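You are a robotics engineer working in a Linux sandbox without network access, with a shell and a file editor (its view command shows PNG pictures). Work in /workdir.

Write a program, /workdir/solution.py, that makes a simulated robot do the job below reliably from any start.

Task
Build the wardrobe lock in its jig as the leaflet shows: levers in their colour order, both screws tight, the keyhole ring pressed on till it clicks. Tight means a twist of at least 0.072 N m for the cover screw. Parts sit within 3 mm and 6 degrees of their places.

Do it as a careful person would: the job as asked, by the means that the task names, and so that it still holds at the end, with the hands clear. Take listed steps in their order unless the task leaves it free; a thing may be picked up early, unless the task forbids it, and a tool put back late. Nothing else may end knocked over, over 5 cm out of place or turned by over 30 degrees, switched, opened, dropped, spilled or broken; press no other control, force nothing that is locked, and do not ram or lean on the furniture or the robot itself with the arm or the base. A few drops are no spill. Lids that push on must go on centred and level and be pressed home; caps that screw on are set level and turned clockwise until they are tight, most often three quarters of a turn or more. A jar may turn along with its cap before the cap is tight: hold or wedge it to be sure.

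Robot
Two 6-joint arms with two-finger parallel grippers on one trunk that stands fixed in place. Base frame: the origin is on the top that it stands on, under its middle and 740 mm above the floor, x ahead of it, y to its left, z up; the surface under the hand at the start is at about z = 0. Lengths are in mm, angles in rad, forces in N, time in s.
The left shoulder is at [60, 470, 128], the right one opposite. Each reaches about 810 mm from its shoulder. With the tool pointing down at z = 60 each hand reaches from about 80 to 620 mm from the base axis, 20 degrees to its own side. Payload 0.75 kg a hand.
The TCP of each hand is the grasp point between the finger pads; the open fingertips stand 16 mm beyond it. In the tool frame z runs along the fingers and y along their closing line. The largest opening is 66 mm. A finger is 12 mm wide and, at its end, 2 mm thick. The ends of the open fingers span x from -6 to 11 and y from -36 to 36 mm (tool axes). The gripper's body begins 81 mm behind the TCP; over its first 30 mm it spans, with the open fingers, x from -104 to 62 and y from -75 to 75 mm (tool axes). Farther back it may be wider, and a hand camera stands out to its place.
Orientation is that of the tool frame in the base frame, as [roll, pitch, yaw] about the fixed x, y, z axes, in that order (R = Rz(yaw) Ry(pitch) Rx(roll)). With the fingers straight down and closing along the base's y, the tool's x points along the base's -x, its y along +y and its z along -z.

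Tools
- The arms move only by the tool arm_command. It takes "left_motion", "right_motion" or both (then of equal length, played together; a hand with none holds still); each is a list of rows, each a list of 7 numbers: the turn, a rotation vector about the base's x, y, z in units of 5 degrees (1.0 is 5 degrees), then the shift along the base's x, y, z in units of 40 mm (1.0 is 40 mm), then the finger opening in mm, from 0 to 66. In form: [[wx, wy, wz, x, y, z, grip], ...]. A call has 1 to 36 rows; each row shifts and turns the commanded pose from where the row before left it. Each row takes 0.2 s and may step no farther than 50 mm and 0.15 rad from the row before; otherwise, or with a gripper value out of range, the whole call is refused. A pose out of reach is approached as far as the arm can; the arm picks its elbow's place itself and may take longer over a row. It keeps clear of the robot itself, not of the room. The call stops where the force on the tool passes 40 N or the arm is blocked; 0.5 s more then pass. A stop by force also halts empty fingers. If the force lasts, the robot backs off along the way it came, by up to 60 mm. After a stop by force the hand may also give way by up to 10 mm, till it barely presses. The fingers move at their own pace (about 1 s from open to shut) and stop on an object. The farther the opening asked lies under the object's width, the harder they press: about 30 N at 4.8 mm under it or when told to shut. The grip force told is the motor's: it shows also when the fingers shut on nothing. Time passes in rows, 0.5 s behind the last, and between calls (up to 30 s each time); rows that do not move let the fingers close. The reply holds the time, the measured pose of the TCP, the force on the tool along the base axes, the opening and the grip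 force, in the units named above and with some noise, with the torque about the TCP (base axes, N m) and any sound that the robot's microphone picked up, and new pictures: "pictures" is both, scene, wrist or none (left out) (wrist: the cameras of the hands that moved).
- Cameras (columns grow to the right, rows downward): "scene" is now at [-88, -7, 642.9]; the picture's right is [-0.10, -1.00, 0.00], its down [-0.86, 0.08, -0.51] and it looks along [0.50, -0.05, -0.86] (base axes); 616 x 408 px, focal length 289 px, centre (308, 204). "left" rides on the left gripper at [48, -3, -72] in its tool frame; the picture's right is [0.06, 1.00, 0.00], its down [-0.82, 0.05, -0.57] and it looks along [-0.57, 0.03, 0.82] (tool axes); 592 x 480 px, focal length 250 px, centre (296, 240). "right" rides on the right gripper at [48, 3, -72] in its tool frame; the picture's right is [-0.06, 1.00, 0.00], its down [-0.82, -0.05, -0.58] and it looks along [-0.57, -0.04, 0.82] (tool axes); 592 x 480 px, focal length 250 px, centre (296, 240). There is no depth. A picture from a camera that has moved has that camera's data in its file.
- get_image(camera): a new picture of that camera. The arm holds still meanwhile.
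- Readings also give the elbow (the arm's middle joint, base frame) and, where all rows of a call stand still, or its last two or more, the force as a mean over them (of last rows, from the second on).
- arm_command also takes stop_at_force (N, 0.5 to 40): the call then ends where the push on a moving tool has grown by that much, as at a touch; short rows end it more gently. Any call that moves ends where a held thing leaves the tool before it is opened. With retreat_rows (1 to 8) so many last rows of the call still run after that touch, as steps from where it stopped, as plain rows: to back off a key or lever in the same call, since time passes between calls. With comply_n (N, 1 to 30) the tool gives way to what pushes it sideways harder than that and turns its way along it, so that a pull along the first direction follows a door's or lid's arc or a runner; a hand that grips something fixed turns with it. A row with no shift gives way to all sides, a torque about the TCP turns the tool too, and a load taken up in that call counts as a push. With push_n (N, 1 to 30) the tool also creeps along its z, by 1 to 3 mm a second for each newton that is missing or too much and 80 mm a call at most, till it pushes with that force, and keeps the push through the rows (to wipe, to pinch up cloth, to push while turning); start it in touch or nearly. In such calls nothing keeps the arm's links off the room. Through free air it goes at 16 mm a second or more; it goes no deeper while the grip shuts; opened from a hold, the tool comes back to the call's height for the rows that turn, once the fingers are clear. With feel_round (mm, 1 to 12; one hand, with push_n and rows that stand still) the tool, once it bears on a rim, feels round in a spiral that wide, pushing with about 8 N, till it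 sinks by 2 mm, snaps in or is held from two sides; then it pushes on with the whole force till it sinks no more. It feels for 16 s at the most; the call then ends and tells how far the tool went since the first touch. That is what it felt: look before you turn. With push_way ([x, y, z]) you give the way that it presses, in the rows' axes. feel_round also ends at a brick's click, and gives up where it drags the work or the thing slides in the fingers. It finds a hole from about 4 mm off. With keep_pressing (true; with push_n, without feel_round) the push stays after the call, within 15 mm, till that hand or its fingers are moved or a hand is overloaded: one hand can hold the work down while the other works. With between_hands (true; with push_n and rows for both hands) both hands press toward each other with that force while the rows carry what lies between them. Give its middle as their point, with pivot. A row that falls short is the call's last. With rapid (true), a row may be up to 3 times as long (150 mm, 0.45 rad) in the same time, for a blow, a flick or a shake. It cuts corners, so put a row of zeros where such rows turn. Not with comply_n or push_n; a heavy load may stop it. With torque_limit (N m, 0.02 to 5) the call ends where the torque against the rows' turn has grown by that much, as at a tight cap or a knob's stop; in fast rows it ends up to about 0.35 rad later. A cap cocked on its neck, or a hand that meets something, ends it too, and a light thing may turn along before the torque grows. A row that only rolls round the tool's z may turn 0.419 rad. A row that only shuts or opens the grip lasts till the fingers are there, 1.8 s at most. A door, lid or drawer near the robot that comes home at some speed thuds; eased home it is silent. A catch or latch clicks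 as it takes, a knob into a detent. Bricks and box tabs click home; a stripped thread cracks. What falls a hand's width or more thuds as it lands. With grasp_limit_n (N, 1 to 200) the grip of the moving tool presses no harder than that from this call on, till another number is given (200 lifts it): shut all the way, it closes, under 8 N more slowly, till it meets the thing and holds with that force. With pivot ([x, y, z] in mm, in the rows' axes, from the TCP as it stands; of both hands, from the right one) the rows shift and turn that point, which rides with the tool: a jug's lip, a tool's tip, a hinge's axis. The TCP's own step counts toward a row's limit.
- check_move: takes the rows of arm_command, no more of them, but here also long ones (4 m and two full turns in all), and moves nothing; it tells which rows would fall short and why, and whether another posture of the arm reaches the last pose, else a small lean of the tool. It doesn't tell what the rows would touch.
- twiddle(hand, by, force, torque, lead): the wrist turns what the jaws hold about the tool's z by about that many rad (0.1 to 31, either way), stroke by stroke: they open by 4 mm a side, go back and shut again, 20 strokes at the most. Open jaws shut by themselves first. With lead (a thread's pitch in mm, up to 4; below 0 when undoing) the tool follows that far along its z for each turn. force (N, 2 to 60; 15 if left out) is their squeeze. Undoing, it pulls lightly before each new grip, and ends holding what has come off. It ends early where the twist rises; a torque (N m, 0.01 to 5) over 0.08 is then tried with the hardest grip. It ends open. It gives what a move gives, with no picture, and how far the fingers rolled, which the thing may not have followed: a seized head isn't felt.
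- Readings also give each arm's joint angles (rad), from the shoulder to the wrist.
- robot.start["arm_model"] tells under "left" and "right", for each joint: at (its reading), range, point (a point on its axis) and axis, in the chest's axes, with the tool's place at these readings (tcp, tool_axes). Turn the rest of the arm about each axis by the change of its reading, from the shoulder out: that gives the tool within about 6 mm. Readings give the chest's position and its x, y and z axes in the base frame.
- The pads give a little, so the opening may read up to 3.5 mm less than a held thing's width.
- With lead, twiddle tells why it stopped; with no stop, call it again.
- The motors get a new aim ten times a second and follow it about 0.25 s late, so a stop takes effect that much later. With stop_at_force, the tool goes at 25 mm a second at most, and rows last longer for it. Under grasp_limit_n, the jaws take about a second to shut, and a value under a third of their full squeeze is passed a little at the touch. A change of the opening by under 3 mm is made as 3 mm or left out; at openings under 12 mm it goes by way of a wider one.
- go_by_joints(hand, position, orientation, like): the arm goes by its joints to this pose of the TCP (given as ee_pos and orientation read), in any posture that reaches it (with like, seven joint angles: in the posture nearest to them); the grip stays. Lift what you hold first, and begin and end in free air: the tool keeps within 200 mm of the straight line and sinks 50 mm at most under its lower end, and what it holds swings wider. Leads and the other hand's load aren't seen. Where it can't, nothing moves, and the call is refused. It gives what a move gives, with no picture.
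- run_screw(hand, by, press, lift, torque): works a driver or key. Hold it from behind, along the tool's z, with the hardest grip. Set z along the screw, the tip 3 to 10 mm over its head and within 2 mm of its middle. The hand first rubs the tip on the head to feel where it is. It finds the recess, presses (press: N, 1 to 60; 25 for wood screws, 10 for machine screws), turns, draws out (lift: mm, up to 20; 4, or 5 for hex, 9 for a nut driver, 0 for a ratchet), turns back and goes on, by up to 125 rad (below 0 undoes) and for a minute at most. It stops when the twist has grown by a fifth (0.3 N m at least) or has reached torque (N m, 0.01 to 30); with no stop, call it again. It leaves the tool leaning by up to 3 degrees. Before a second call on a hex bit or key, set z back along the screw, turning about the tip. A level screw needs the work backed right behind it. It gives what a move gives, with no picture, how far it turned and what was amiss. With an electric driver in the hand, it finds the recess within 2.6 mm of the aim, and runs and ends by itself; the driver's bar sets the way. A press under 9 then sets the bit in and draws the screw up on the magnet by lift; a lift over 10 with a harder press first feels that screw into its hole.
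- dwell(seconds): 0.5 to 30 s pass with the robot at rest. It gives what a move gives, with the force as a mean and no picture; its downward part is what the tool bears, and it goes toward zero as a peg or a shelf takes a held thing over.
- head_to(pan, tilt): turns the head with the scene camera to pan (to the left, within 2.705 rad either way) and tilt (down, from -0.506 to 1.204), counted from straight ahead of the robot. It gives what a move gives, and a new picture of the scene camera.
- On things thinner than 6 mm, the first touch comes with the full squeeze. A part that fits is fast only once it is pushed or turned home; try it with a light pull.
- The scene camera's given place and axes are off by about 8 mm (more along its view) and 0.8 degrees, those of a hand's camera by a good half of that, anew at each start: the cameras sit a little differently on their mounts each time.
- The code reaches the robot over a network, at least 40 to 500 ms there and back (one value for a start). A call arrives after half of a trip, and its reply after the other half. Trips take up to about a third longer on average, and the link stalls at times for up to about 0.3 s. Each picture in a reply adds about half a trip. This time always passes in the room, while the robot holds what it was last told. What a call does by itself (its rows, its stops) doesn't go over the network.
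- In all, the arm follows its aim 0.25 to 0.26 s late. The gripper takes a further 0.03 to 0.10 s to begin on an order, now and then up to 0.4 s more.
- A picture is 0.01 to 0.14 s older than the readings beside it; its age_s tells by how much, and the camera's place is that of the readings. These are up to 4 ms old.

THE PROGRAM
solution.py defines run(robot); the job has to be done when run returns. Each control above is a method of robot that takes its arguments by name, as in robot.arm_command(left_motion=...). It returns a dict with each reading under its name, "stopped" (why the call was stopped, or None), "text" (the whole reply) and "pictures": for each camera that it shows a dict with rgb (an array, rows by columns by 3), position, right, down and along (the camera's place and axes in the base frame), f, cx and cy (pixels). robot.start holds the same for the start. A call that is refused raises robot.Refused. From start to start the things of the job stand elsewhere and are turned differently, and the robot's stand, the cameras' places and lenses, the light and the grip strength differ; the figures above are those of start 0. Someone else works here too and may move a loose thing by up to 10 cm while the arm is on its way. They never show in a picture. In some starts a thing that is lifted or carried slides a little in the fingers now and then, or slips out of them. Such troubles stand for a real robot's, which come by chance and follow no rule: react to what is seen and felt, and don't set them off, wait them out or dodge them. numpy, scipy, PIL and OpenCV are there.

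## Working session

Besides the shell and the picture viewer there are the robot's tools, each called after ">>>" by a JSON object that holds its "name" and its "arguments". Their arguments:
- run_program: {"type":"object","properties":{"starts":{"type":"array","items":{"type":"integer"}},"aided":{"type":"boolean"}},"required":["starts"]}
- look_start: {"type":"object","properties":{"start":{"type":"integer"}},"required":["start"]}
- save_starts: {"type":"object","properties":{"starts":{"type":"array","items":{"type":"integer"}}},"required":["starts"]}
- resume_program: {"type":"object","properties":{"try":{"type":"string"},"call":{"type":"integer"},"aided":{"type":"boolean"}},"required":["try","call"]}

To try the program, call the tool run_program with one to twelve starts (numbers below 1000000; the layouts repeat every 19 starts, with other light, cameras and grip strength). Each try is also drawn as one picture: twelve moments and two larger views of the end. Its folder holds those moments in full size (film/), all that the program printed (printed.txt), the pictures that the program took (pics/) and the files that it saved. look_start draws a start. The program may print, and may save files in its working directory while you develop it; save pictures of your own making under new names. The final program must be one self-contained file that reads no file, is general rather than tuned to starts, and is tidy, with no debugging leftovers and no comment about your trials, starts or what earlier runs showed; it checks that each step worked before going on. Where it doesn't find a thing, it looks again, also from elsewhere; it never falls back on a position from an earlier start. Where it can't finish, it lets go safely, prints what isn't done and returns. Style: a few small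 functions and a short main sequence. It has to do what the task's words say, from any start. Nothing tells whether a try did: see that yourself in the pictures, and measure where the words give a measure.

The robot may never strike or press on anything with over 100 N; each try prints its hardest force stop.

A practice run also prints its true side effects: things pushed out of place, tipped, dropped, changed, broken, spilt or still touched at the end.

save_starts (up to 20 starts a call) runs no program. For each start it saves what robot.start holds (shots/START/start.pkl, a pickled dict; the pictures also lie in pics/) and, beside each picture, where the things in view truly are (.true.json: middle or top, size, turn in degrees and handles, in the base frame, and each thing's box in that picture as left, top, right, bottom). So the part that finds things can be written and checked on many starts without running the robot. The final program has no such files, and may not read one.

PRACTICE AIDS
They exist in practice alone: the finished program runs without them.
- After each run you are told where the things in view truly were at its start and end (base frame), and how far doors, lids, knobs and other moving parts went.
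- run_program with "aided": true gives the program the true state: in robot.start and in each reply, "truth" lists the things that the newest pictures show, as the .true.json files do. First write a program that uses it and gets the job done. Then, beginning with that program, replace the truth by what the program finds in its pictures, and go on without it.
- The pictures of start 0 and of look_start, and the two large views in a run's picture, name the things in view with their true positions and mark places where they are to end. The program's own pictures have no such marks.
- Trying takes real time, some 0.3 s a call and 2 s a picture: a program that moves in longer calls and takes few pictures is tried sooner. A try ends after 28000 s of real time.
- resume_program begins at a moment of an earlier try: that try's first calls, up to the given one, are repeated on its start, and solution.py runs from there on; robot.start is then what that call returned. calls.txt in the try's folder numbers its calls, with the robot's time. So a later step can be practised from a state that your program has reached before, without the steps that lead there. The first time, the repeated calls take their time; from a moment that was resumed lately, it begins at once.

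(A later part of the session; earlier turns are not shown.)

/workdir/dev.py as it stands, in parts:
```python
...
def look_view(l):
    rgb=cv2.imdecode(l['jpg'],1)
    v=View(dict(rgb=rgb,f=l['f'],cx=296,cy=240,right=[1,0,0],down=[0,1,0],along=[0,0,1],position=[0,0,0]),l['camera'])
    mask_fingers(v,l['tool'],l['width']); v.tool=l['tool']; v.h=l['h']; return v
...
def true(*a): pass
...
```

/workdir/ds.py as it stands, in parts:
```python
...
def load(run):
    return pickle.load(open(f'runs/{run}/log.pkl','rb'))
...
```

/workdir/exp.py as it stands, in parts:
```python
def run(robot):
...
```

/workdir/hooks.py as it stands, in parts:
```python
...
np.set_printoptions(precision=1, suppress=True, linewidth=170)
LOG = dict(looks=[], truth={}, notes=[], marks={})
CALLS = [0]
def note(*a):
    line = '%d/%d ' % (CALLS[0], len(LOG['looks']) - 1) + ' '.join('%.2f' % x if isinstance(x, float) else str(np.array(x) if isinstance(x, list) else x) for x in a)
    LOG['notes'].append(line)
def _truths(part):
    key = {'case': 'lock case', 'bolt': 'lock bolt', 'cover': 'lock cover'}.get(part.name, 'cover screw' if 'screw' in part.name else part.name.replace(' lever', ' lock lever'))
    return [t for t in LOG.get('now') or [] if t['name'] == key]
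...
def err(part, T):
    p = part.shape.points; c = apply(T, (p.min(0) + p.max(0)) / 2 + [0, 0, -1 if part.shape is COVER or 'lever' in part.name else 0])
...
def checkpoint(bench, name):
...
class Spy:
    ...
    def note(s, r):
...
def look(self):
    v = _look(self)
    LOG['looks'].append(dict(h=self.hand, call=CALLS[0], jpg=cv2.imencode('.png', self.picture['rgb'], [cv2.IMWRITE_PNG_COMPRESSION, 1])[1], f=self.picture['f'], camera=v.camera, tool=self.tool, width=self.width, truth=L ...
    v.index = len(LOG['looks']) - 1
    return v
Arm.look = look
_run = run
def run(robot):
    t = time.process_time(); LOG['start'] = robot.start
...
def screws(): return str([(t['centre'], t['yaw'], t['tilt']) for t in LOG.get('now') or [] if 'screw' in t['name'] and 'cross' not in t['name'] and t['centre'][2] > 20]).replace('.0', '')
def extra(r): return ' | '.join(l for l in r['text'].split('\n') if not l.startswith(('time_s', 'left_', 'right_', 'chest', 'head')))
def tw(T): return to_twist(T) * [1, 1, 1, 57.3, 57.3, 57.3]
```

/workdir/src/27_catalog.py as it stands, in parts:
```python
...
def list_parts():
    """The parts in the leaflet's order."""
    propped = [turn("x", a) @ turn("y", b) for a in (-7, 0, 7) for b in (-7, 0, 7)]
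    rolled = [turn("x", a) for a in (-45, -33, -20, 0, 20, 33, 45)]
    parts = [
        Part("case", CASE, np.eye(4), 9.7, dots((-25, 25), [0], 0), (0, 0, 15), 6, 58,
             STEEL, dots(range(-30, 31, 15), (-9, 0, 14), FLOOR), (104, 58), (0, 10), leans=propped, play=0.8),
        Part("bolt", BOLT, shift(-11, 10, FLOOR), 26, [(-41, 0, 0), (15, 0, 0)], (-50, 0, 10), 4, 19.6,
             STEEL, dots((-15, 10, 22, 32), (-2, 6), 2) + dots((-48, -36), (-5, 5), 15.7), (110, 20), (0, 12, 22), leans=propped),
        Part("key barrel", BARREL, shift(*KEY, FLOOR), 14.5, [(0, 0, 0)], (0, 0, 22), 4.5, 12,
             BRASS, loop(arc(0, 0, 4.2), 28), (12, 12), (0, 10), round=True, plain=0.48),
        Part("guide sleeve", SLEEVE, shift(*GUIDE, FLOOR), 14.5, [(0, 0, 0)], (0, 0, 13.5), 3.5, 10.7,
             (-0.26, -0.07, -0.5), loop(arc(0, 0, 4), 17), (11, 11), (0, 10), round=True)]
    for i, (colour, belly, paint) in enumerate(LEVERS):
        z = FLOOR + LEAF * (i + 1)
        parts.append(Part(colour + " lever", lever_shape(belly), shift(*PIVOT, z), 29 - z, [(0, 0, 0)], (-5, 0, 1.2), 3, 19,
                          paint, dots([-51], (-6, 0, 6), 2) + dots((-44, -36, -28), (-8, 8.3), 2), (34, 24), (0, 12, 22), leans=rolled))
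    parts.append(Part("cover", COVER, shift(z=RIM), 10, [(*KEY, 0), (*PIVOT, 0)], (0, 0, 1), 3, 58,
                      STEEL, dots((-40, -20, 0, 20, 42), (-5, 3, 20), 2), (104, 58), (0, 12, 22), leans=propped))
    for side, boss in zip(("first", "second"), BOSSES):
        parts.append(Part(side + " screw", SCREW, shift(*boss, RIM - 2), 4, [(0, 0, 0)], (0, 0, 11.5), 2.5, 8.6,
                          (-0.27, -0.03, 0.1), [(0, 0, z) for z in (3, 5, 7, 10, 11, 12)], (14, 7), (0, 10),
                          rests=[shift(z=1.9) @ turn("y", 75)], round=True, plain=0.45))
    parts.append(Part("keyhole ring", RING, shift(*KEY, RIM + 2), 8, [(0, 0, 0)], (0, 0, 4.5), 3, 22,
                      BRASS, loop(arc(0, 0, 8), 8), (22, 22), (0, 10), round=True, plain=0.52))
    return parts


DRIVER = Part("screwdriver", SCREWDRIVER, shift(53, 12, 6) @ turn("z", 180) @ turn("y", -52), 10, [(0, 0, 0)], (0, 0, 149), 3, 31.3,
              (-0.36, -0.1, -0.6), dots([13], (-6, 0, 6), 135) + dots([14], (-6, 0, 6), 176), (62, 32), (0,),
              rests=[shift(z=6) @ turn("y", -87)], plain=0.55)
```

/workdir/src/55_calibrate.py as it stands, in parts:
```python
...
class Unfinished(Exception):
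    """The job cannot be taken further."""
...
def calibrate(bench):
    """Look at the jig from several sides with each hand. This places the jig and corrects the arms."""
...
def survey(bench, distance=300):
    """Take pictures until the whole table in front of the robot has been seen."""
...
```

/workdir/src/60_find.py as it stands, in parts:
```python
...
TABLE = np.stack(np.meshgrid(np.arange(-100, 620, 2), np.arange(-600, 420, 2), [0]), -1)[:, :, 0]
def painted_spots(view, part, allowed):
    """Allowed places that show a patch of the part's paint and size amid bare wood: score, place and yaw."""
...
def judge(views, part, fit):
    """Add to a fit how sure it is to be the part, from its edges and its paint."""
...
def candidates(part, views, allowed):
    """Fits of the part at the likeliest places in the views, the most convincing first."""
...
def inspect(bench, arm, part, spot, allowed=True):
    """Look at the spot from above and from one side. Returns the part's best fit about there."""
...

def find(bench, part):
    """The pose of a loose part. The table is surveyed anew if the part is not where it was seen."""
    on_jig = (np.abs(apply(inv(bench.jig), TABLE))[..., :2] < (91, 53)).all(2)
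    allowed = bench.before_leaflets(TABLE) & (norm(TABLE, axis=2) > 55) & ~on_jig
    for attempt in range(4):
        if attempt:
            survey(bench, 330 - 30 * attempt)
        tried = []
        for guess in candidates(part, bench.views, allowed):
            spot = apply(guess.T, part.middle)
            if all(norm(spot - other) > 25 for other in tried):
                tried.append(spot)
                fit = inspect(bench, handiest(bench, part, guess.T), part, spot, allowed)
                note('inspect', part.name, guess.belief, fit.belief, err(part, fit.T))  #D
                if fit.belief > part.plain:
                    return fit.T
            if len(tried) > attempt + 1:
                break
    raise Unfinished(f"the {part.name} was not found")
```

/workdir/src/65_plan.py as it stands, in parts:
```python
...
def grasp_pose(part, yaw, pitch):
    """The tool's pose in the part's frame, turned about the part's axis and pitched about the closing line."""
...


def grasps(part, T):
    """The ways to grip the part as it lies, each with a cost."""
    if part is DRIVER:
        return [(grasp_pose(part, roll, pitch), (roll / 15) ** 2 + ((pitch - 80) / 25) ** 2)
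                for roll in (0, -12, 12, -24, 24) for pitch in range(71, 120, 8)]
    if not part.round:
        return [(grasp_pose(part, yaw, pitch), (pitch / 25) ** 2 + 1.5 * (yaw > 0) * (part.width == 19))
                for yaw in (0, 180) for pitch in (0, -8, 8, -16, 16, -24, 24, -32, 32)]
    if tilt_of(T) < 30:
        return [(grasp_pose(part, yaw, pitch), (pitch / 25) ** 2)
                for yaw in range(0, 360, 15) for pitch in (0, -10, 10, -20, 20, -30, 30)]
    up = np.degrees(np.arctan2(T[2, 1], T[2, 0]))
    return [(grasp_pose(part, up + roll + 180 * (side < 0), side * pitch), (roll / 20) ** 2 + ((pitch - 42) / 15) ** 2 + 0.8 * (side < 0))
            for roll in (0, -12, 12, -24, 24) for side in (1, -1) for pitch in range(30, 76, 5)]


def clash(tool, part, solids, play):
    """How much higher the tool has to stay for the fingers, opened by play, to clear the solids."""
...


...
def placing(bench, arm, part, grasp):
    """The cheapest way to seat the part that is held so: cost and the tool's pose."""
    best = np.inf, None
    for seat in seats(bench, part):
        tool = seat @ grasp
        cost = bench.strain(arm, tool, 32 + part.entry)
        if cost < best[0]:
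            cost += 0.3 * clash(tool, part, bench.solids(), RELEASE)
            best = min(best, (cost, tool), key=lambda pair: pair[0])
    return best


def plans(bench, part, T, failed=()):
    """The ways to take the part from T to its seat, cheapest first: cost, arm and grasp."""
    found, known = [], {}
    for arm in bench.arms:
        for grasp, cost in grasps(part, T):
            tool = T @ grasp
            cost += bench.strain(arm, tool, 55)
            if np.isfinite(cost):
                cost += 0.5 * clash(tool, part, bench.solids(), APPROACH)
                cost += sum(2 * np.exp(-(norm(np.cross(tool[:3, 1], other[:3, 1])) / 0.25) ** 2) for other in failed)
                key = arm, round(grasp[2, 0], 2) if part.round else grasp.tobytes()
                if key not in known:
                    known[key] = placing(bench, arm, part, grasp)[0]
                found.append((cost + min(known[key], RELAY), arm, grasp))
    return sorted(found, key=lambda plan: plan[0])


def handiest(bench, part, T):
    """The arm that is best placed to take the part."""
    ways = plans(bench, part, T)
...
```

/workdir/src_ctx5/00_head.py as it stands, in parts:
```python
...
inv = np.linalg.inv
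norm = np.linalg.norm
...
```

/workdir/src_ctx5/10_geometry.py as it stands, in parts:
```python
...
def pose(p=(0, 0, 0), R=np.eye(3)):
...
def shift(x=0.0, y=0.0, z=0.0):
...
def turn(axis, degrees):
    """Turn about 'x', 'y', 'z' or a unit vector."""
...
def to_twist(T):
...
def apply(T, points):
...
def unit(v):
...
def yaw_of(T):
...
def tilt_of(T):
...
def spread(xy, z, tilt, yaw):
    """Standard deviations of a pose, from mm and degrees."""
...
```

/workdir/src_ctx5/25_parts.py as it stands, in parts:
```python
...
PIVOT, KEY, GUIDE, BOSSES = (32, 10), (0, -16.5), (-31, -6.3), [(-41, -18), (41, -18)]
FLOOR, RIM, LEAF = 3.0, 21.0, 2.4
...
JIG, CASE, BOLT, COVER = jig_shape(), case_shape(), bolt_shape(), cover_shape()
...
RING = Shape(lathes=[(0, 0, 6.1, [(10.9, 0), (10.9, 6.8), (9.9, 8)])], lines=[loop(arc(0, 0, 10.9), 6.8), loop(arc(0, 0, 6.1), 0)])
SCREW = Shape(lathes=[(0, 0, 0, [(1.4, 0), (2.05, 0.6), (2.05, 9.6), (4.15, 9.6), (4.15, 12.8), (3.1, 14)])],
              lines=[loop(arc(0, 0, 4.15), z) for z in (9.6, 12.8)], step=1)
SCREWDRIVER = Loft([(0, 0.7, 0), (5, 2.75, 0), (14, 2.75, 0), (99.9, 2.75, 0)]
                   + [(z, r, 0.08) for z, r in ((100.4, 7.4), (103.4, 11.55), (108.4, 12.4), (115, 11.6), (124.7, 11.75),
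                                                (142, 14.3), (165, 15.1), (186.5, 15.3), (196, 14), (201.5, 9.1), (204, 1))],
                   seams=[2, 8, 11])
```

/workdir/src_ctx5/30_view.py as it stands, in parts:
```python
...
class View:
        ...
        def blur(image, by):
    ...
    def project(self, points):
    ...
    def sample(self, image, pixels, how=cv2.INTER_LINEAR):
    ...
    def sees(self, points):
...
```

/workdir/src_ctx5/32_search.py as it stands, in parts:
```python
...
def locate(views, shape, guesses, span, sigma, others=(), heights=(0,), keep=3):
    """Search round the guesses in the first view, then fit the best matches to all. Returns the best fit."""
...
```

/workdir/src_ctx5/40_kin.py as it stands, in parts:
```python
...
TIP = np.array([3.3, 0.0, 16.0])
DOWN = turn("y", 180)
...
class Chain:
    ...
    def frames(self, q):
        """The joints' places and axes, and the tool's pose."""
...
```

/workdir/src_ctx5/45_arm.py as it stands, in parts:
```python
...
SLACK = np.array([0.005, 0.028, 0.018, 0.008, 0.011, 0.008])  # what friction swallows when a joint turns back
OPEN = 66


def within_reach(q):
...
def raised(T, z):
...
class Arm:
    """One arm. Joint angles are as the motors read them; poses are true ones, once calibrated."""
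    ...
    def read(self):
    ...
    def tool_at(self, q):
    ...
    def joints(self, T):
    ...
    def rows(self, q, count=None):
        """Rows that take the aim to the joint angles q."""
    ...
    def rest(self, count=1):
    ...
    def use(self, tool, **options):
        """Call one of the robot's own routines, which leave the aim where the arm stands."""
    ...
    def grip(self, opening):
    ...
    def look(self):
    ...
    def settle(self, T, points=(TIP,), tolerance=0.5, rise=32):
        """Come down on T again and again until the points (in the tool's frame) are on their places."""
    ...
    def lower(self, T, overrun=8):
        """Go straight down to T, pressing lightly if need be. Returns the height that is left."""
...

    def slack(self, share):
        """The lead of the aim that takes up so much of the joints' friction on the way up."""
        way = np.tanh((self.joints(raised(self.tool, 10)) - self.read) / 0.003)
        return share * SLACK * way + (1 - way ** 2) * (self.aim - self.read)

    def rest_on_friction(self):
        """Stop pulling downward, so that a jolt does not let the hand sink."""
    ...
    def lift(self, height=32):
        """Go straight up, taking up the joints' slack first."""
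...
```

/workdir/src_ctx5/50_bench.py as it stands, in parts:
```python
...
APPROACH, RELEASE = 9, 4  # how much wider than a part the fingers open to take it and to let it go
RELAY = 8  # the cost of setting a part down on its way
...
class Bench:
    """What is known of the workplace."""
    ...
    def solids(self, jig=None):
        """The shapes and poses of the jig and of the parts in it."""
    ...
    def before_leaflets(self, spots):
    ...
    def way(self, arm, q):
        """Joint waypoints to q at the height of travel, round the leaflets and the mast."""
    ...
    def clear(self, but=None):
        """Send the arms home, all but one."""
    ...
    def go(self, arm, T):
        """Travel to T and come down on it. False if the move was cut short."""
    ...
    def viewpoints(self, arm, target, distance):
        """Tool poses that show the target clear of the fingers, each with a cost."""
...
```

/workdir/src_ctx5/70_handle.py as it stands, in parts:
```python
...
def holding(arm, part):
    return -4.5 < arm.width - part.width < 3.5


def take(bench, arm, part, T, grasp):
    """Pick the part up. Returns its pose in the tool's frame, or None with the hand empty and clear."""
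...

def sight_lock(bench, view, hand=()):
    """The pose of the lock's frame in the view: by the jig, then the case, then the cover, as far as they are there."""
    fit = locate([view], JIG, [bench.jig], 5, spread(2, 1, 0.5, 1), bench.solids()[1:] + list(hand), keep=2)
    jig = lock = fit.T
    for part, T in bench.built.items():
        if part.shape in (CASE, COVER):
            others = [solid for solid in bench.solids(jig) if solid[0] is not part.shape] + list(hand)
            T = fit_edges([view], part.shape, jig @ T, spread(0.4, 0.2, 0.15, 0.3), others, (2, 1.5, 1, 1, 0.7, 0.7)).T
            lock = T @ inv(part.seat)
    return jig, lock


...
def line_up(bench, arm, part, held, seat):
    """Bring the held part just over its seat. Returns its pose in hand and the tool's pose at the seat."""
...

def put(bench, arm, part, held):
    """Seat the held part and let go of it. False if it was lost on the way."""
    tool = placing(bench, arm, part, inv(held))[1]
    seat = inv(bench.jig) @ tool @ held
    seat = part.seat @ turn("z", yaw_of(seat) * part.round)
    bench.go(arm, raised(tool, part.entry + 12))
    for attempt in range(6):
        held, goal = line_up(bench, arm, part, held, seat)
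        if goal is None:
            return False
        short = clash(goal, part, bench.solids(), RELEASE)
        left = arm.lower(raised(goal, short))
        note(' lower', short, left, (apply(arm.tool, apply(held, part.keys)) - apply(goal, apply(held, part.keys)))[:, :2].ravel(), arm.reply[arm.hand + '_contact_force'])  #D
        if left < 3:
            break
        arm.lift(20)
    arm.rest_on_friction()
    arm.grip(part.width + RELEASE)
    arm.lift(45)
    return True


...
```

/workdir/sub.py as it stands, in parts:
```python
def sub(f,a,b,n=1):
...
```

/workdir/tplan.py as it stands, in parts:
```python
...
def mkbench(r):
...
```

```bash
cd /workdir && cat > tdriver.py <<'E'
from tplan import *
import json
def dtruth(n):
    for f in glob.glob('shots/%s/pics/*.true.json'%n):
        J=json.load(open(f)); J=J if isinstance(J,list) else J.get('things',J)
        for t in J:
            if 'driver' in t['name']: return t
def one(run):
    n=run.split('start')[1]; t=dtruth(n); b,L=mkbench(run)
    D=shift(*t['centre'][:2],6)@turn('z',t['yaw'])@shift(103.3)@turn('y',-87)
    views=[look_view(l) for l in L['looks'][L['ncal']:L['nsurvey']]]
    allowed=b.before_leaflets(TABLE)&(norm(TABLE,axis=2)>55); t0=time.time()
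    c=[f for f,_ in zip(candidates(DRIVER,views,allowed),range(3))]
    s=n+' '+' '.join('%.0f/%.0f:%.0f'%(100*f.belief,100*f.score,norm((f.T-D)[:3,3])) for f in c)+' %.0fs '%(time.time()-t0)
    for v in views:
        p=apply(D,DRIVER.patch)
        if v.sees(p).all() and norm(v.eye-p[0])<480:
            f=locate([v],SCREWDRIVER,[D],14,spread(4,4,3,3)); p=apply(f.T,DRIVER.patch)
            s+=' %.0f %s'%(norm(v.eye-p[0]),np.median(v.sample(v.contrast,v.project(p[None]))[0],0))
    return s
if __name__=='__main__':
  with Pool(2) as p: print('\n'.join(p.map(one,RUNS)))
E
export OMP_NUM_THREADS=1 OPENBLAS_NUM_THREADS=1; python tdriver.py
```

```text
11 69/69:7 69/69:7 70/70:7 7s  349 [-0.38 -0.03 -0.21]
17 47/54:731 35/35:420 38/38:412 7s  408 [-0.37 -0.04 -0.25]
0 75/75:7 31/31:155 37/42:318 7s  345 [-0.35 -0.03 -0.33]
1 63/71:15 47/47:537 44/48:414 7s  332 [-0.45 -0.04 -0.11] 340 [-0.42 -0.05 -0.07]
10 34/34:625 34/34:747 34/34:998 7s  329 [-0.49 -0.03 -0.27] 344 [-0.48 -0.04 -0.22]
12 80/80:10 80/80:10 54/54:933 8s  339 [-0.42 -0.04 -0.27] 466 [-0.39 -0.04 -0.2 ]
13 81/81:11 81/81:12 41/47:163 8s  326 [-0.38 -0.03 -0.12] 363 [-0.39 -0.03 -0.19]
14 70/70:7 60/64:11 43/49:595 7s  334 [-0.43 -0.01 -0.12] 341 [-0.42 -0.02 -0.22] 443 [-0.34 -0.04 -0.13]
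15 75/75:2 69/69:5 49/49:718 7s  372 [-0.31 -0.05 -0.13] 355 [-0.33 -0.04 -0.13]
2 38/41:535 39/40:543 38/38:442 7s  465 [-0.35 -0.05 -0.19]
3 66/66:3 40/40:547 37/37:733 7s  410 [-0.37 -0.04 -0.18]
4 40/46:510 27/29:816 33/38:551 7s  306 [-0.38 -0.03 -0.12] 333 [-0.39 -0.04 -0.14]
6 74/74:13 69/69:12 37/37:423 7s  322 [-0.36 -0.04 -0.13] 348 [-0.38 -0.04 -0.15]
8 31/33:796 38/38:507 42/42:779 6s 
```

```bash
cd /workdir && sed -i 's/(-0.36, -0.1, -0.6)/(-0.39, -0.04, -0.2)/' src/27_catalog.py && export OMP_NUM_THREADS=1 OPENBLAS_NUM_THREADS=1; python tdriver.py | cut -c1-45; cat > t.py <<'E'
from tdriver import *
ims=[]
for run in RUNS:
    n=run.split('start')[1]
    if n not in ('4','2','17','10'): continue
    t=dtruth(n); b,L=mkbench(run)
    D=shift(*t['centre'][:2],6)@turn('z',t['yaw'])@shift(103.3)@turn('y',-87)
    for l in L['looks'][L['ncal']:L['nsurvey']]:
        v=look_view(l); p=apply(D,DRIVER.patch)
        if v.sees(p).all() and norm(v.eye-p[0])<480:
            sp=sorted(painted_spots(v,DRIVER,norm(TABLE,axis=2)>55),key=lambda s:-s[0])
            print(n,[(round(s[0],2),int(norm((s[1]-p.mean(0))[:2])),s[2]) for s in sp[:3]])
E
python t.py
```

```text
11 69/69:7 70/70:7 41/41:874 7s  349 [-0.38 -
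17 44/51:1024 30/34:719 37/37:347 6s  408 [-0
0 75/75:7 75/75:7 42/48:8 8s  345 [-0.35 -0.0
1 80/80:12 80/80:12 68/71:15 7s  332 [-0.45 -
10 59/59:10 35/35:724 33/33:432 7s  329 [-0.4
12 80/80:12 80/80:10 39/39:289 6s  339 [-0.42
13 81/81:11 81/81:12 81/81:12 6s  326 [-0.38 
14 70/70:7 64/64:11 69/69:7 5s  334 [-0.43 -0
15 75/75:2 69/69:5 37/37:241 7s  372 [-0.31 -
2 39/41:543 37/37:445 37/38:314 6s  465 [-0.3
3 66/66:3 31/31:108 32/35:498 6s  410 [-0.37 
4 75/75:4 77/77:5 44/47:177 7s  306 [-0.38 -0
6 74/74:13 75/75:13 69/69:12 6s  322 [-0.36 -
8 49/56:93 41/41:465 36/36:297 7s 
17 [(np.float64(0.23), 512, np.float64(0.0)), (np.float64(0.21), 365, np.float64(60.0)), (np.float64(0.19), 248, np.float64(0.0))]
10 [(np.float64(0.2), 467, np.float64(70.0)), (np.float64(0.2), 3, np.float64(170.0)), (np.float64(0.2), 463, np.float64(50.0))]
10 [(np.float64(0.15), 139, np.float64(90.0)), (np.float64(0.14), 125, np.float64(160.0)), (np.float64(0.13), 7, np.float64(90.0))]
2 [(np.float64(0.16), 456, np.float64(0.0)), (np.float64(0.16), 439, np.float64(90.0)), (np.float64(0.16), 168, np.float64(90.0))]
4 [(np.float64(0.34), 356, np.float64(40.0)), (np.float64(0.27), 267, np.float64(90.0)), (np.float64(0.19), 13, np.float64(10.0))]
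4 [(np.float64(0.23), 9, np.float64(10.0)), (np.float64(0.21), 16, np.float64(90.0)), (np.float64(0.21), 10, np.float64(90.0))]
```

```bash
cd /workdir && python - <<'E'
from sub import sub
sub('src/27_catalog.py','shift(53, 12, 6) @ turn("z", 180) @ turn("y", -52), 10,','shift(53, 12, 7) @ turn("z", 180), 0,')
sub('src/27_catalog.py','(0, 0, 1), 3, 58,','(0, 0, 1), 2.5, 58,')
sub('src/65_plan.py','(roll / 15) ** 2 + ((pitch - 80) / 25) ** 2)','(roll / 18) ** 2 + ((pitch - 79) / 18) ** 2)')
sub('src/65_plan.py','''    best = np.inf, None
    for seat''','''    if part is DRIVER:
        return 0, None
    best = np.inf, None
    for seat''')
sub('src/65_plan.py','''    for arm in bench.arms:
        for grasp''','''    for arm in bench.arms[:1] if part is DRIVER else bench.arms:
        for grasp''')
sub('src/65_plan.py','''cost += sum(2 * np.exp(-(norm(np.cross(tool[:3, 1], other[:3, 1])) / 0.25) ** 2) for other in failed)''',
'''cost += sum(2 * np.exp(-norm(to_twist(inv(other) @ tool) / spread(30, 30, 15, 15)) ** 2) for other in failed)''')
sub('src/45_arm.py','''OPEN = 66
''','''STIFFNESS = np.array([80, 80, 80, 10, 10, 10])  # N m / rad
OPEN = 66
''')
sub('src/45_arm.py','''    def slack(self, share):''','''    def load(self, force, point=TIP):
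        """The lead of the aim that makes the point (in the tool's frame) bear straight down with that force."""
        places, axes, tool = self.chain.frames(self.read + self.offsets)
        return (np.cross(apply(tool, point) - places, (0, 0, -force / 1000)) * axes).sum(1) / STIFFNESS

    def slack(self, share):''')
sub('src/60_find.py','''def find(bench, part):
    """The pose of a loose part. The table is surveyed anew if the part is not where it was seen."""
    on_jig = (np.abs(apply(inv(bench.jig), TABLE))[..., :2] < (91, 53)).all(2)
    allowed = bench.before_leaflets(TABLE) & (norm(TABLE, axis=2) > 55) & ~on_jig
''','''def open_table(bench):
    """The cells of the table where loose things may lie."""
    on_jig = (np.abs(apply(inv(bench.jig), TABLE))[..., :2] < (91, 53)).all(2)
    on_stand = norm((TABLE - bench.arms[0].chain.shoulder)[..., :2], axis=2) < 110
    return bench.before_leaflets(TABLE) & (norm(TABLE, axis=2) > 55) & ~on_jig & ~on_stand


def find(bench, part, last=None):
    """The pose of a loose part. It is sought where it last was, then in the survey, then in new surveys."""
    allowed = open_table(bench)
    if last is not None:
        fit = inspect(bench, handiest(bench, part, last), part, apply(last, part.middle), allowed)
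        note('again', part.name, fit.belief, err(part, fit.T))  #D
        if fit.belief > part.plain:
            return fit.T
''')
s=open('src/70_handle.py').read()
s=s.replace('return -4.5 < arm.width - part.width < 3.5','return -1.5 - 0.06 * part.width < arm.width - part.width < 3.5')
a=s.index('def sight_lock'); b=s.index('def put(')
s=s[:a]+'''def bare_spots(bench):
    """Places in the middle of the table, those that look the most like bare wood first."""
    clutter = np.ones(TABLE.shape[:2], "f4")
    for view in bench.views:
        pixels = view.project(TABLE)
        seen = open_table(bench) & (view.sample(view.free, pixels) > 0) & (norm(TABLE - view.eye, axis=2) < 450)
        clutter[seen] = np.minimum(clutter, norm(view.sample(view.contrast, pixels), axis=2))[seen]
    clutter = cv2.dilate(cv2.blur(clutter, (3, 3)), np.ones((31, 31))) + (norm(TABLE - (260, 0, 0), axis=2) / 900) ** 2
    return TABLE[::20, ::20].reshape(-1, 3)[clutter[::20, ::20].ravel().argsort()]


def set_down(bench, arm, part, T, held):
    """Lay the held part, which lay at T, where it can be taken in a better way. Returns its new pose."""
    def cost(place):
        strain = bench.strain(arm, place @ inv(held), 55)
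        return strain + min((plan[0] for plan in plans(bench, part, place)), default=np.inf) if strain < 3 else np.inf
    lying = pose(-apply(T, part.middle) * (1, 1, 0) - (0, 0, apply(T, part.shape.points)[:, 2].min())) @ T
    place = min((pose(spot) @ turn("z", yaw) @ lying for spot in bare_spots(bench)[:5] for yaw in range(0, 360, 45)), key=cost)
    note(' relay', cost(place), place[:3, 3])  #D
    bench.go(arm, raised(place @ inv(held), 25))
    arm.lower(place @ inv(held), overrun=3)
    let_go(arm, part.width + APPROACH)
    return place


def let_go(arm, opening):
    arm.rest_on_friction()
    arm.grip(opening)
    arm.lift(45)


def fetch(bench, part, T=None):
    """Pick the part up, from T if that is known, in a way that suits its use.

    Returns the arm, the part's pose in its tool's frame and where the part lay.
    """
    failed = []
    for attempt in range(8):
        T = find(bench, part, T) if attempt or T is None else T
        if not (ways := plans(bench, part, T, failed)):
            break
        cost, arm, grasp = ways[0]
        note(' plan', arm.hand, cost, np.degrees(np.arctan2(grasp[2, 0], -grasp[2, 2])))  #D
        held = take(bench, arm, part, T, grasp)
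        if held is None:
            failed.append(T @ grasp)
        elif placing(bench, arm, part, inv(held))[0] < RELAY * (1 + attempt):
            return arm, held, T
        else:
            T = set_down(bench, arm, part, T, held)
    raise Unfinished(f"the {part.name} could not be picked up")


'''+s[a:b]+'''def feel_in(arm, goal):
    """Set the held screw on its hole and feel round till it sinks. Returns the height that is left."""
    arm.send(arm.rows(arm.joints(goal), 5))
    arm.send(arm.rest(2), push_n=5, push_way=[0, 0, -1], feel_round=2)
    note('  felt', extra(arm.reply))  #D
    arm.aim = arm.read
    return arm.tool[2, 3] - goal[2, 3]


def press_on(arm, goal):
    """Press the held ring down ever harder. Returns the height that is left."""
    arm.lower(goal)
    q, lead = arm.read, arm.load(1)
    for force in (4, 8, 12, 16, 20, 24, 28, 32, 36):
        moved = arm.send(arm.rows(q + force * lead, 3) + arm.rest(2))
        note('  press', force, tw(inv(goal) @ arm.tool), arm.reply[arm.hand + '_contact_force'], arm.width)  #D
        if "click" in arm.reply["text"] or not moved:
            break
    arm.send(arm.rows(arm.read, 6))
    return arm.tool[2, 3] - goal[2, 3]


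def put(bench, arm, part, held):
    """Seat the held part and let go of it, unless it is lost on the way."""
    tool = placing(bench, arm, part, inv(held))[1]
    seat = inv(bench.jig) @ tool @ held
    seat = part.seat @ turn("z", yaw_of(seat) * part.round)
    bench.go(arm, raised(tool, part.entry + 12))
    for attempt in range(6):
        held, goal = line_up(bench, arm, part, held, seat)
        if goal is None:
            break
        short = clash(goal, part, bench.solids(), RELEASE)
        left = {SCREW: feel_in, RING: press_on}.get(part.shape, Arm.lower)(arm, raised(goal, short))
        note(' lower', short, left, (apply(arm.tool, apply(held, part.keys)) - apply(goal, apply(held, part.keys)))[:, :2].ravel(), arm.reply[arm.hand + '_contact_force'])  #D
        if left < min(3, part.entry / 2):
            break
        arm.lift(20)
    let_go(arm, part.width + RELEASE)


def sight_seat(bench, arm, part):
    """Look at the part's seat from aslant. Returns the part's fit there, and the poses of the jig and the seat."""
    arm.opening = OPEN
    target = apply(bench.jig @ part.seat, part.middle)

    def cost(choice):
        ray = unit(apply(choice[1], arm.mount[:3, 3]) - target)
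        return choice[0] + 12 * abs(ray[2] - 0.88) + 0.2 * norm(arm.joints(choice[1]) - arm.aim)
    bench.go(arm, min(bench.viewpoints(arm, target, 150), key=cost)[1])
    view = arm.look()
    jig, lock = sight_lock(bench, view)
    seat = lock @ part.seat
    fit = locate([view], part.shape, [seat], 1, spread(0.7, 2, 2, 3), bench.solids(jig), np.arange(0, part.entry + 2, 1.5))
    return judge([view], part, fit), jig, seat


def install(bench, part):
    T = None
    for attempt in range(4):
        arm, held, _ = fetch(bench, part, T)
        put(bench, arm, part, held)
        fit, jig, seat = sight_seat(bench, arm, part)
        off = apply(fit.T, part.middle) - apply(seat, part.middle)
        note('seated', fit.score, fit.belief, off, tw(inv(seat) @ fit.T)[3:], true(part))  #D
        T = fit.T if (fit.belief if "lever" in part.name else fit.score) > part.plain - 0.08 else None
        if T is not None and norm(off) < 3 and tilt_of(inv(seat) @ T) < 6:
            bench.built[part] = inv(jig) @ T
            return
    raise Unfinished(f"the {part.name} could not be seated")
'''
open('src/70_handle.py','w').write(s)
sub('hooks.py',"cv2.imencode('.png', self.picture['rgb'], [cv2.IMWRITE_PNG_COMPRESSION, 1])[1]","cv2.imencode('.jpg', self.picture['rgb'], [cv2.IMWRITE_JPEG_QUALITY, 96, cv2.IMWRITE_JPEG_SAMPLING_FACTOR, cv2.IMWRITE_JPEG_SAMPLING_FACTOR_444])[1]")
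sub('hooks.py',"_run = run\n","""_send = Arm.send
def send(self, rows, **k):
    aim = self.aim.copy(); ok = _send(self, rows, **k); r = self.reply
    LOG['moves'].append((CALLS[0], self.hand, ok and 'push_n' not in k, aim, self.read, r[self.hand + '_contact_force'], r[self.hand + '_wrist_torque'], self.width, r[self.hand + '_grasp_force']))
    return ok
Arm.send = send
_run = run
""")
sub('hooks.py',"marks={})","marks={}, moves=[])")
sub('hooks.py',"'chest', 'head')))","'chest', 'head', 'left joints', 'right joints')))")
sub('hooks.py',"'cover': 'lock cover'}","'cover': 'lock cover', 'screwdriver': 'cross screwdriver'}")
E
cat > src/80_fasten.py <<'E'


# ---------------------------------------------------------------- the screwdriver

HEAD_TOP = RIM + 6.3  # of a screw that is down


def pitch_of(held):
    """The angle between the held driver and the tool's axis."""
    return np.degrees(np.arctan2(held[0, 2], -held[2, 2]))


def swing(bench, arm, corner, start, end):
    """Set the driver's tip in the corner and move the hand on an arc about it, so that the driver
    swivels between the loosened pads. start and end are its lean from upright and the grasp's pitch."""
    poses = [corner @ turn("y", -lean) @ grasp_pose(DRIVER, 0, pitch) for lean, pitch in np.linspace(start, end, 9)]
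    behind = pose(-10 * corner[:3, 0]) @ poses[0]
    bench.go(arm, raised(behind, 30))
    arm.settle(raised(behind, 3), tolerance=2)
    arm.send(sum((arm.rows(arm.joints(T), 4) for T in poses), []), grasp_limit_n=12)
    note('  swung', tw(inv(poses[-1]) @ arm.tool), arm.width)  #D
    arm.send(arm.rest(5), grasp_limit_n=200)


def sight_driver(arm, held):
    """The fit of the driver in the fingers."""
    about, T = arm.tool @ pose(apply(held, DRIVER.grip)), arm.tool @ held
    slid = [about @ shift(x, 0, z) @ turn("y", a) @ turn("x", b) @ inv(about) @ T
            for x in (-6, -3, 0, 3) for z in (-4, 0, 4) for a in range(-8, 9, 2) for b in (-2, 0, 2)]
    return locate([arm.look()], SCREWDRIVER, slid, 1.5, spread(1.5, 1.5, 3, 3), keep=6)


def ready_driver(bench):
    """Take the driver and stand it up along the tool's axis against the case's wall.

    Returns the arm, the driver's pose in its tool's frame, and where and how it was first gripped.
    """
    arm, first, home = fetch(bench, DRIVER)
    pitch = pitch_of(first)
    swing(bench, arm, bench.jig @ DRIVER.seat, (pitch - 38, pitch), (0, 1))
    arm.send(arm.rows(arm.joints(pose(8 * bench.jig[:3, 0]) @ arm.tool), 2))
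    arm.lift(45)
    fit = sight_driver(arm, inv(grasp_pose(DRIVER, 0, 1)))
    held = inv(arm.tool) @ fit.T
    note(' upright', fit.score, fit.count, held[:3, 3], apply(held, DRIVER.grip), true(DRIVER), err(DRIVER, fit.T))  #D
    return arm, held, (home, first)


def return_driver(bench, arm, held, home, first):
    """Lay the driver down where it was."""
    grasp = home @ inv(first)
    roll = np.degrees(np.arcsin(grasp[2, 1]))
    corner = shift(*home[:2, 3], 1) @ turn("z", np.degrees(np.arctan2(-home[1, 2], -home[0, 2]))) @ turn("x", roll)
    swing(bench, arm, corner, (20, pitch_of(held)), (85, pitch_of(first)))
    let_go(arm, DRIVER.width + APPROACH)


def over(bench, arm, tip, point, roll):
    """The tool's pose, as upright as the arm allows, with the tip on the point and the last joint at roll."""
    across = np.cross(unit((point - arm.chain.shoulder) * (1, 1, 0)), (0, 0, 1))
    for lean in range(9):
        T = pose(point) @ turn(across, lean) @ DOWN @ pose(-tip)
        if within_reach(arm.joints(raised(T, 12))):
            break
    T = arm.tool_at(np.r_[arm.joints(T)[:5], roll])
    return pose(point - apply(T, tip)) @ T
E
cat > exp.py <<'E'


def run(robot):
    bench = Bench(robot); LOG['bench'] = bench
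    parts = list_parts()
    bench.clear(); calibrate(bench); survey(bench); checkpoint(bench, 'survey')
    for part in [parts[i] for i in (0, 2, 10, 13, 11, 12)]:
        try:
            if part is parts[13]: survey(bench)
            install(bench, part); checkpoint(bench, part.name)
        except Unfinished as e:
            print(e)
            if part.shape in (CASE, COVER): return
    arm, held, (home, first) = ready_driver(bench); s = arm.chain.sense; tip = held[:3, 3]
    checkpoint(bench, 'driver')
    def say(tag): note(tag, apply(arm.tool, tip) - head, 'q6 %.0f lag %.0f' % (np.degrees(arm.read[5]), 1000 * (arm.aim - arm.read)[5]), arm.reply['right_contact_force'], arm.reply['right_wrist_torque'][2], screws())
    def roll(by, **k):
        return arm.send(arm.rows(arm.aim + [0, 0, 0, 0, 0, by * s]), **k)
    def approach(boss, up, q6):
        nonlocal head, tip, held
        head = apply(bench.jig, (*boss, HEAD_TOP))
        arm.settle(over(bench, arm, tip, head + (0, 0, up + 9), q6), [tip], 2, rise=14)
        fit = sight_driver(arm, held); held = inv(arm.tool) @ fit.T; tip = held[:3, 3]
        head = apply(sight_lock(bench, arm.view(), [(SCREWDRIVER, fit.T)])[1], (*boss, HEAD_TOP))
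        arm.settle(over(bench, arm, tip, head + (0, 0, up + 5), q6), [tip], 0.6, rise=14)
        note(' tip', fit.score, tip)
    head = None
    if holding(arm, DRIVER) and norm(tip[:2]) < 12:
        if parts[11] in bench.built:
            for k in range(2):
                approach(BOSSES[0], 5, 0.0)
                arm.use('run_screw', by=45, press=8, lift=4, torque=0.1); note(extra(arm.reply)); arm.look(); say('run')
                arm.lift(20)
        if parts[12] in bench.built and holding(arm, DRIVER):
            for k in range(10):
                up = max(0, 5 - 0.7 * k)
                approach(BOSSES[1], up, -2.7 * s)
                T = over(bench, arm, tip, head + (0, 0, up - 2), -2.7 * s)
                arm.lower(T, overrun=3); say('down')
                arm.send(arm.rows(arm.joints(T) + arm.load(6, tip), 3))
                ok = roll(4.8, torque_limit=0.06, pictures='wrist'); say('rolled')
                if not ok: break
                arm.lift(12)
            if not ok:
                if arm.read[5] * s > 1.8:
                    arm.lift(12); approach(BOSSES[1], 0, -2.7 * s); T = over(bench, arm, tip, head + (0, 0, -2), -2.7 * s)
                    arm.lower(T, overrun=3); arm.send(arm.rows(arm.joints(T) + arm.load(6, tip), 3)); roll(4.8, torque_limit=0.06, pictures='wrist'); say('rolled')
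                arm.send(arm.rows(arm.read + arm.load(6, tip), 3))
                for k in range(16):
                    roll(0.03 if k < 8 else 0.09, pictures='wrist'); say('step')
                    if 'crack' in arm.reply['text']: break
        arm.lift(40)
    if holding(arm, DRIVER):
        return_driver(bench, arm, held, home, first); arm.look(); note('back', true(DRIVER), err(DRIVER, home))
    bench.clear()
E
./build.sh exp.py hooks.py; cat > t.py <<'E'
from tplan import *
for r in RUNS[:3]:
    b,L=mkbench(r); b.views=[look_view(l) for l in L['looks'][L['ncal']:L['nsurvey']]]
    t=time.time(); print(bare_spots(b)[:5,:2].tolist(), time.time()-t)
    arm=b.arms[0]; tip=np.array([0,3,162.])
    for boss in BOSSES:
        T=over(b,arm,tip,apply(b.jig,(*boss,HEAD_TOP+10)),0.); print(arm.joints(T),180-tilt_of(T))
    print(pitch_of(inv(grasp_pose(DRIVER,12,103))), inv(grasp_pose(DRIVER,0,1))[:3,3])
    home=shift(400,-300,6)@turn('z',10)@turn('y',-87); first=inv(grasp_pose(DRIVER,12,103))
    grasp=home@inv(first); roll=np.degrees(np.arcsin(grasp[2,1]))
    corner = shift(*home[:2, 3], 1) @ turn("z", np.degrees(np.arctan2(-home[1, 2], -home[0, 2]))) @ turn("x", roll)
    print(to_twist(inv(grasp)@corner@turn('y',-85)@grasp_pose(DRIVER,0,pitch_of(first)))*[1,1,1,57,57,57])
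E
python t.py
```

```text
1600 solution.py
[[180, -40], [180, 0], [140, 0], [180, 40], [180, -80]] 0.8715980052947998
[ 1.19  0.71  0.56 -0.06  1.72 -0.  ] 8.000000000000057
[ 1.13  0.56  0.82 -0.06  1.76 -0.  ] 8.537736562175269e-07
102.99999999999999 [  0.7    0.   161.98]
[-0.71  2.58 -0.43 -0.18  2.05  0.59]
[[140, 0], [140, 40], [180, 80], [100, 40], [140, 80]] 0.7252421379089355
[ 1.12  0.19  1.38  0.04  1.56 -0.  ] 8.537736562175269e-07
[ 1.02 -0.06  1.69  0.04  1.49 -0.  ] 0.0
102.99999999999999 [  0.7    0.   161.98]
[-0.71  2.58 -0.43 -0.18  2.05  0.59]
[[100, 40], [100, 120], [100, 80], [100, -80], [60, -120]] 0.6797964572906494
[ 1.1   0.48  0.95 -0.04  1.71 -0.  ] 0.0
[ 1.01  0.2   1.38 -0.04  1.56 -0.  ] 0.0
102.99999999999999 [  0.7    0.   161.98]
[-0.71  2.58 -0.43 -0.18  2.05  0.59]
```

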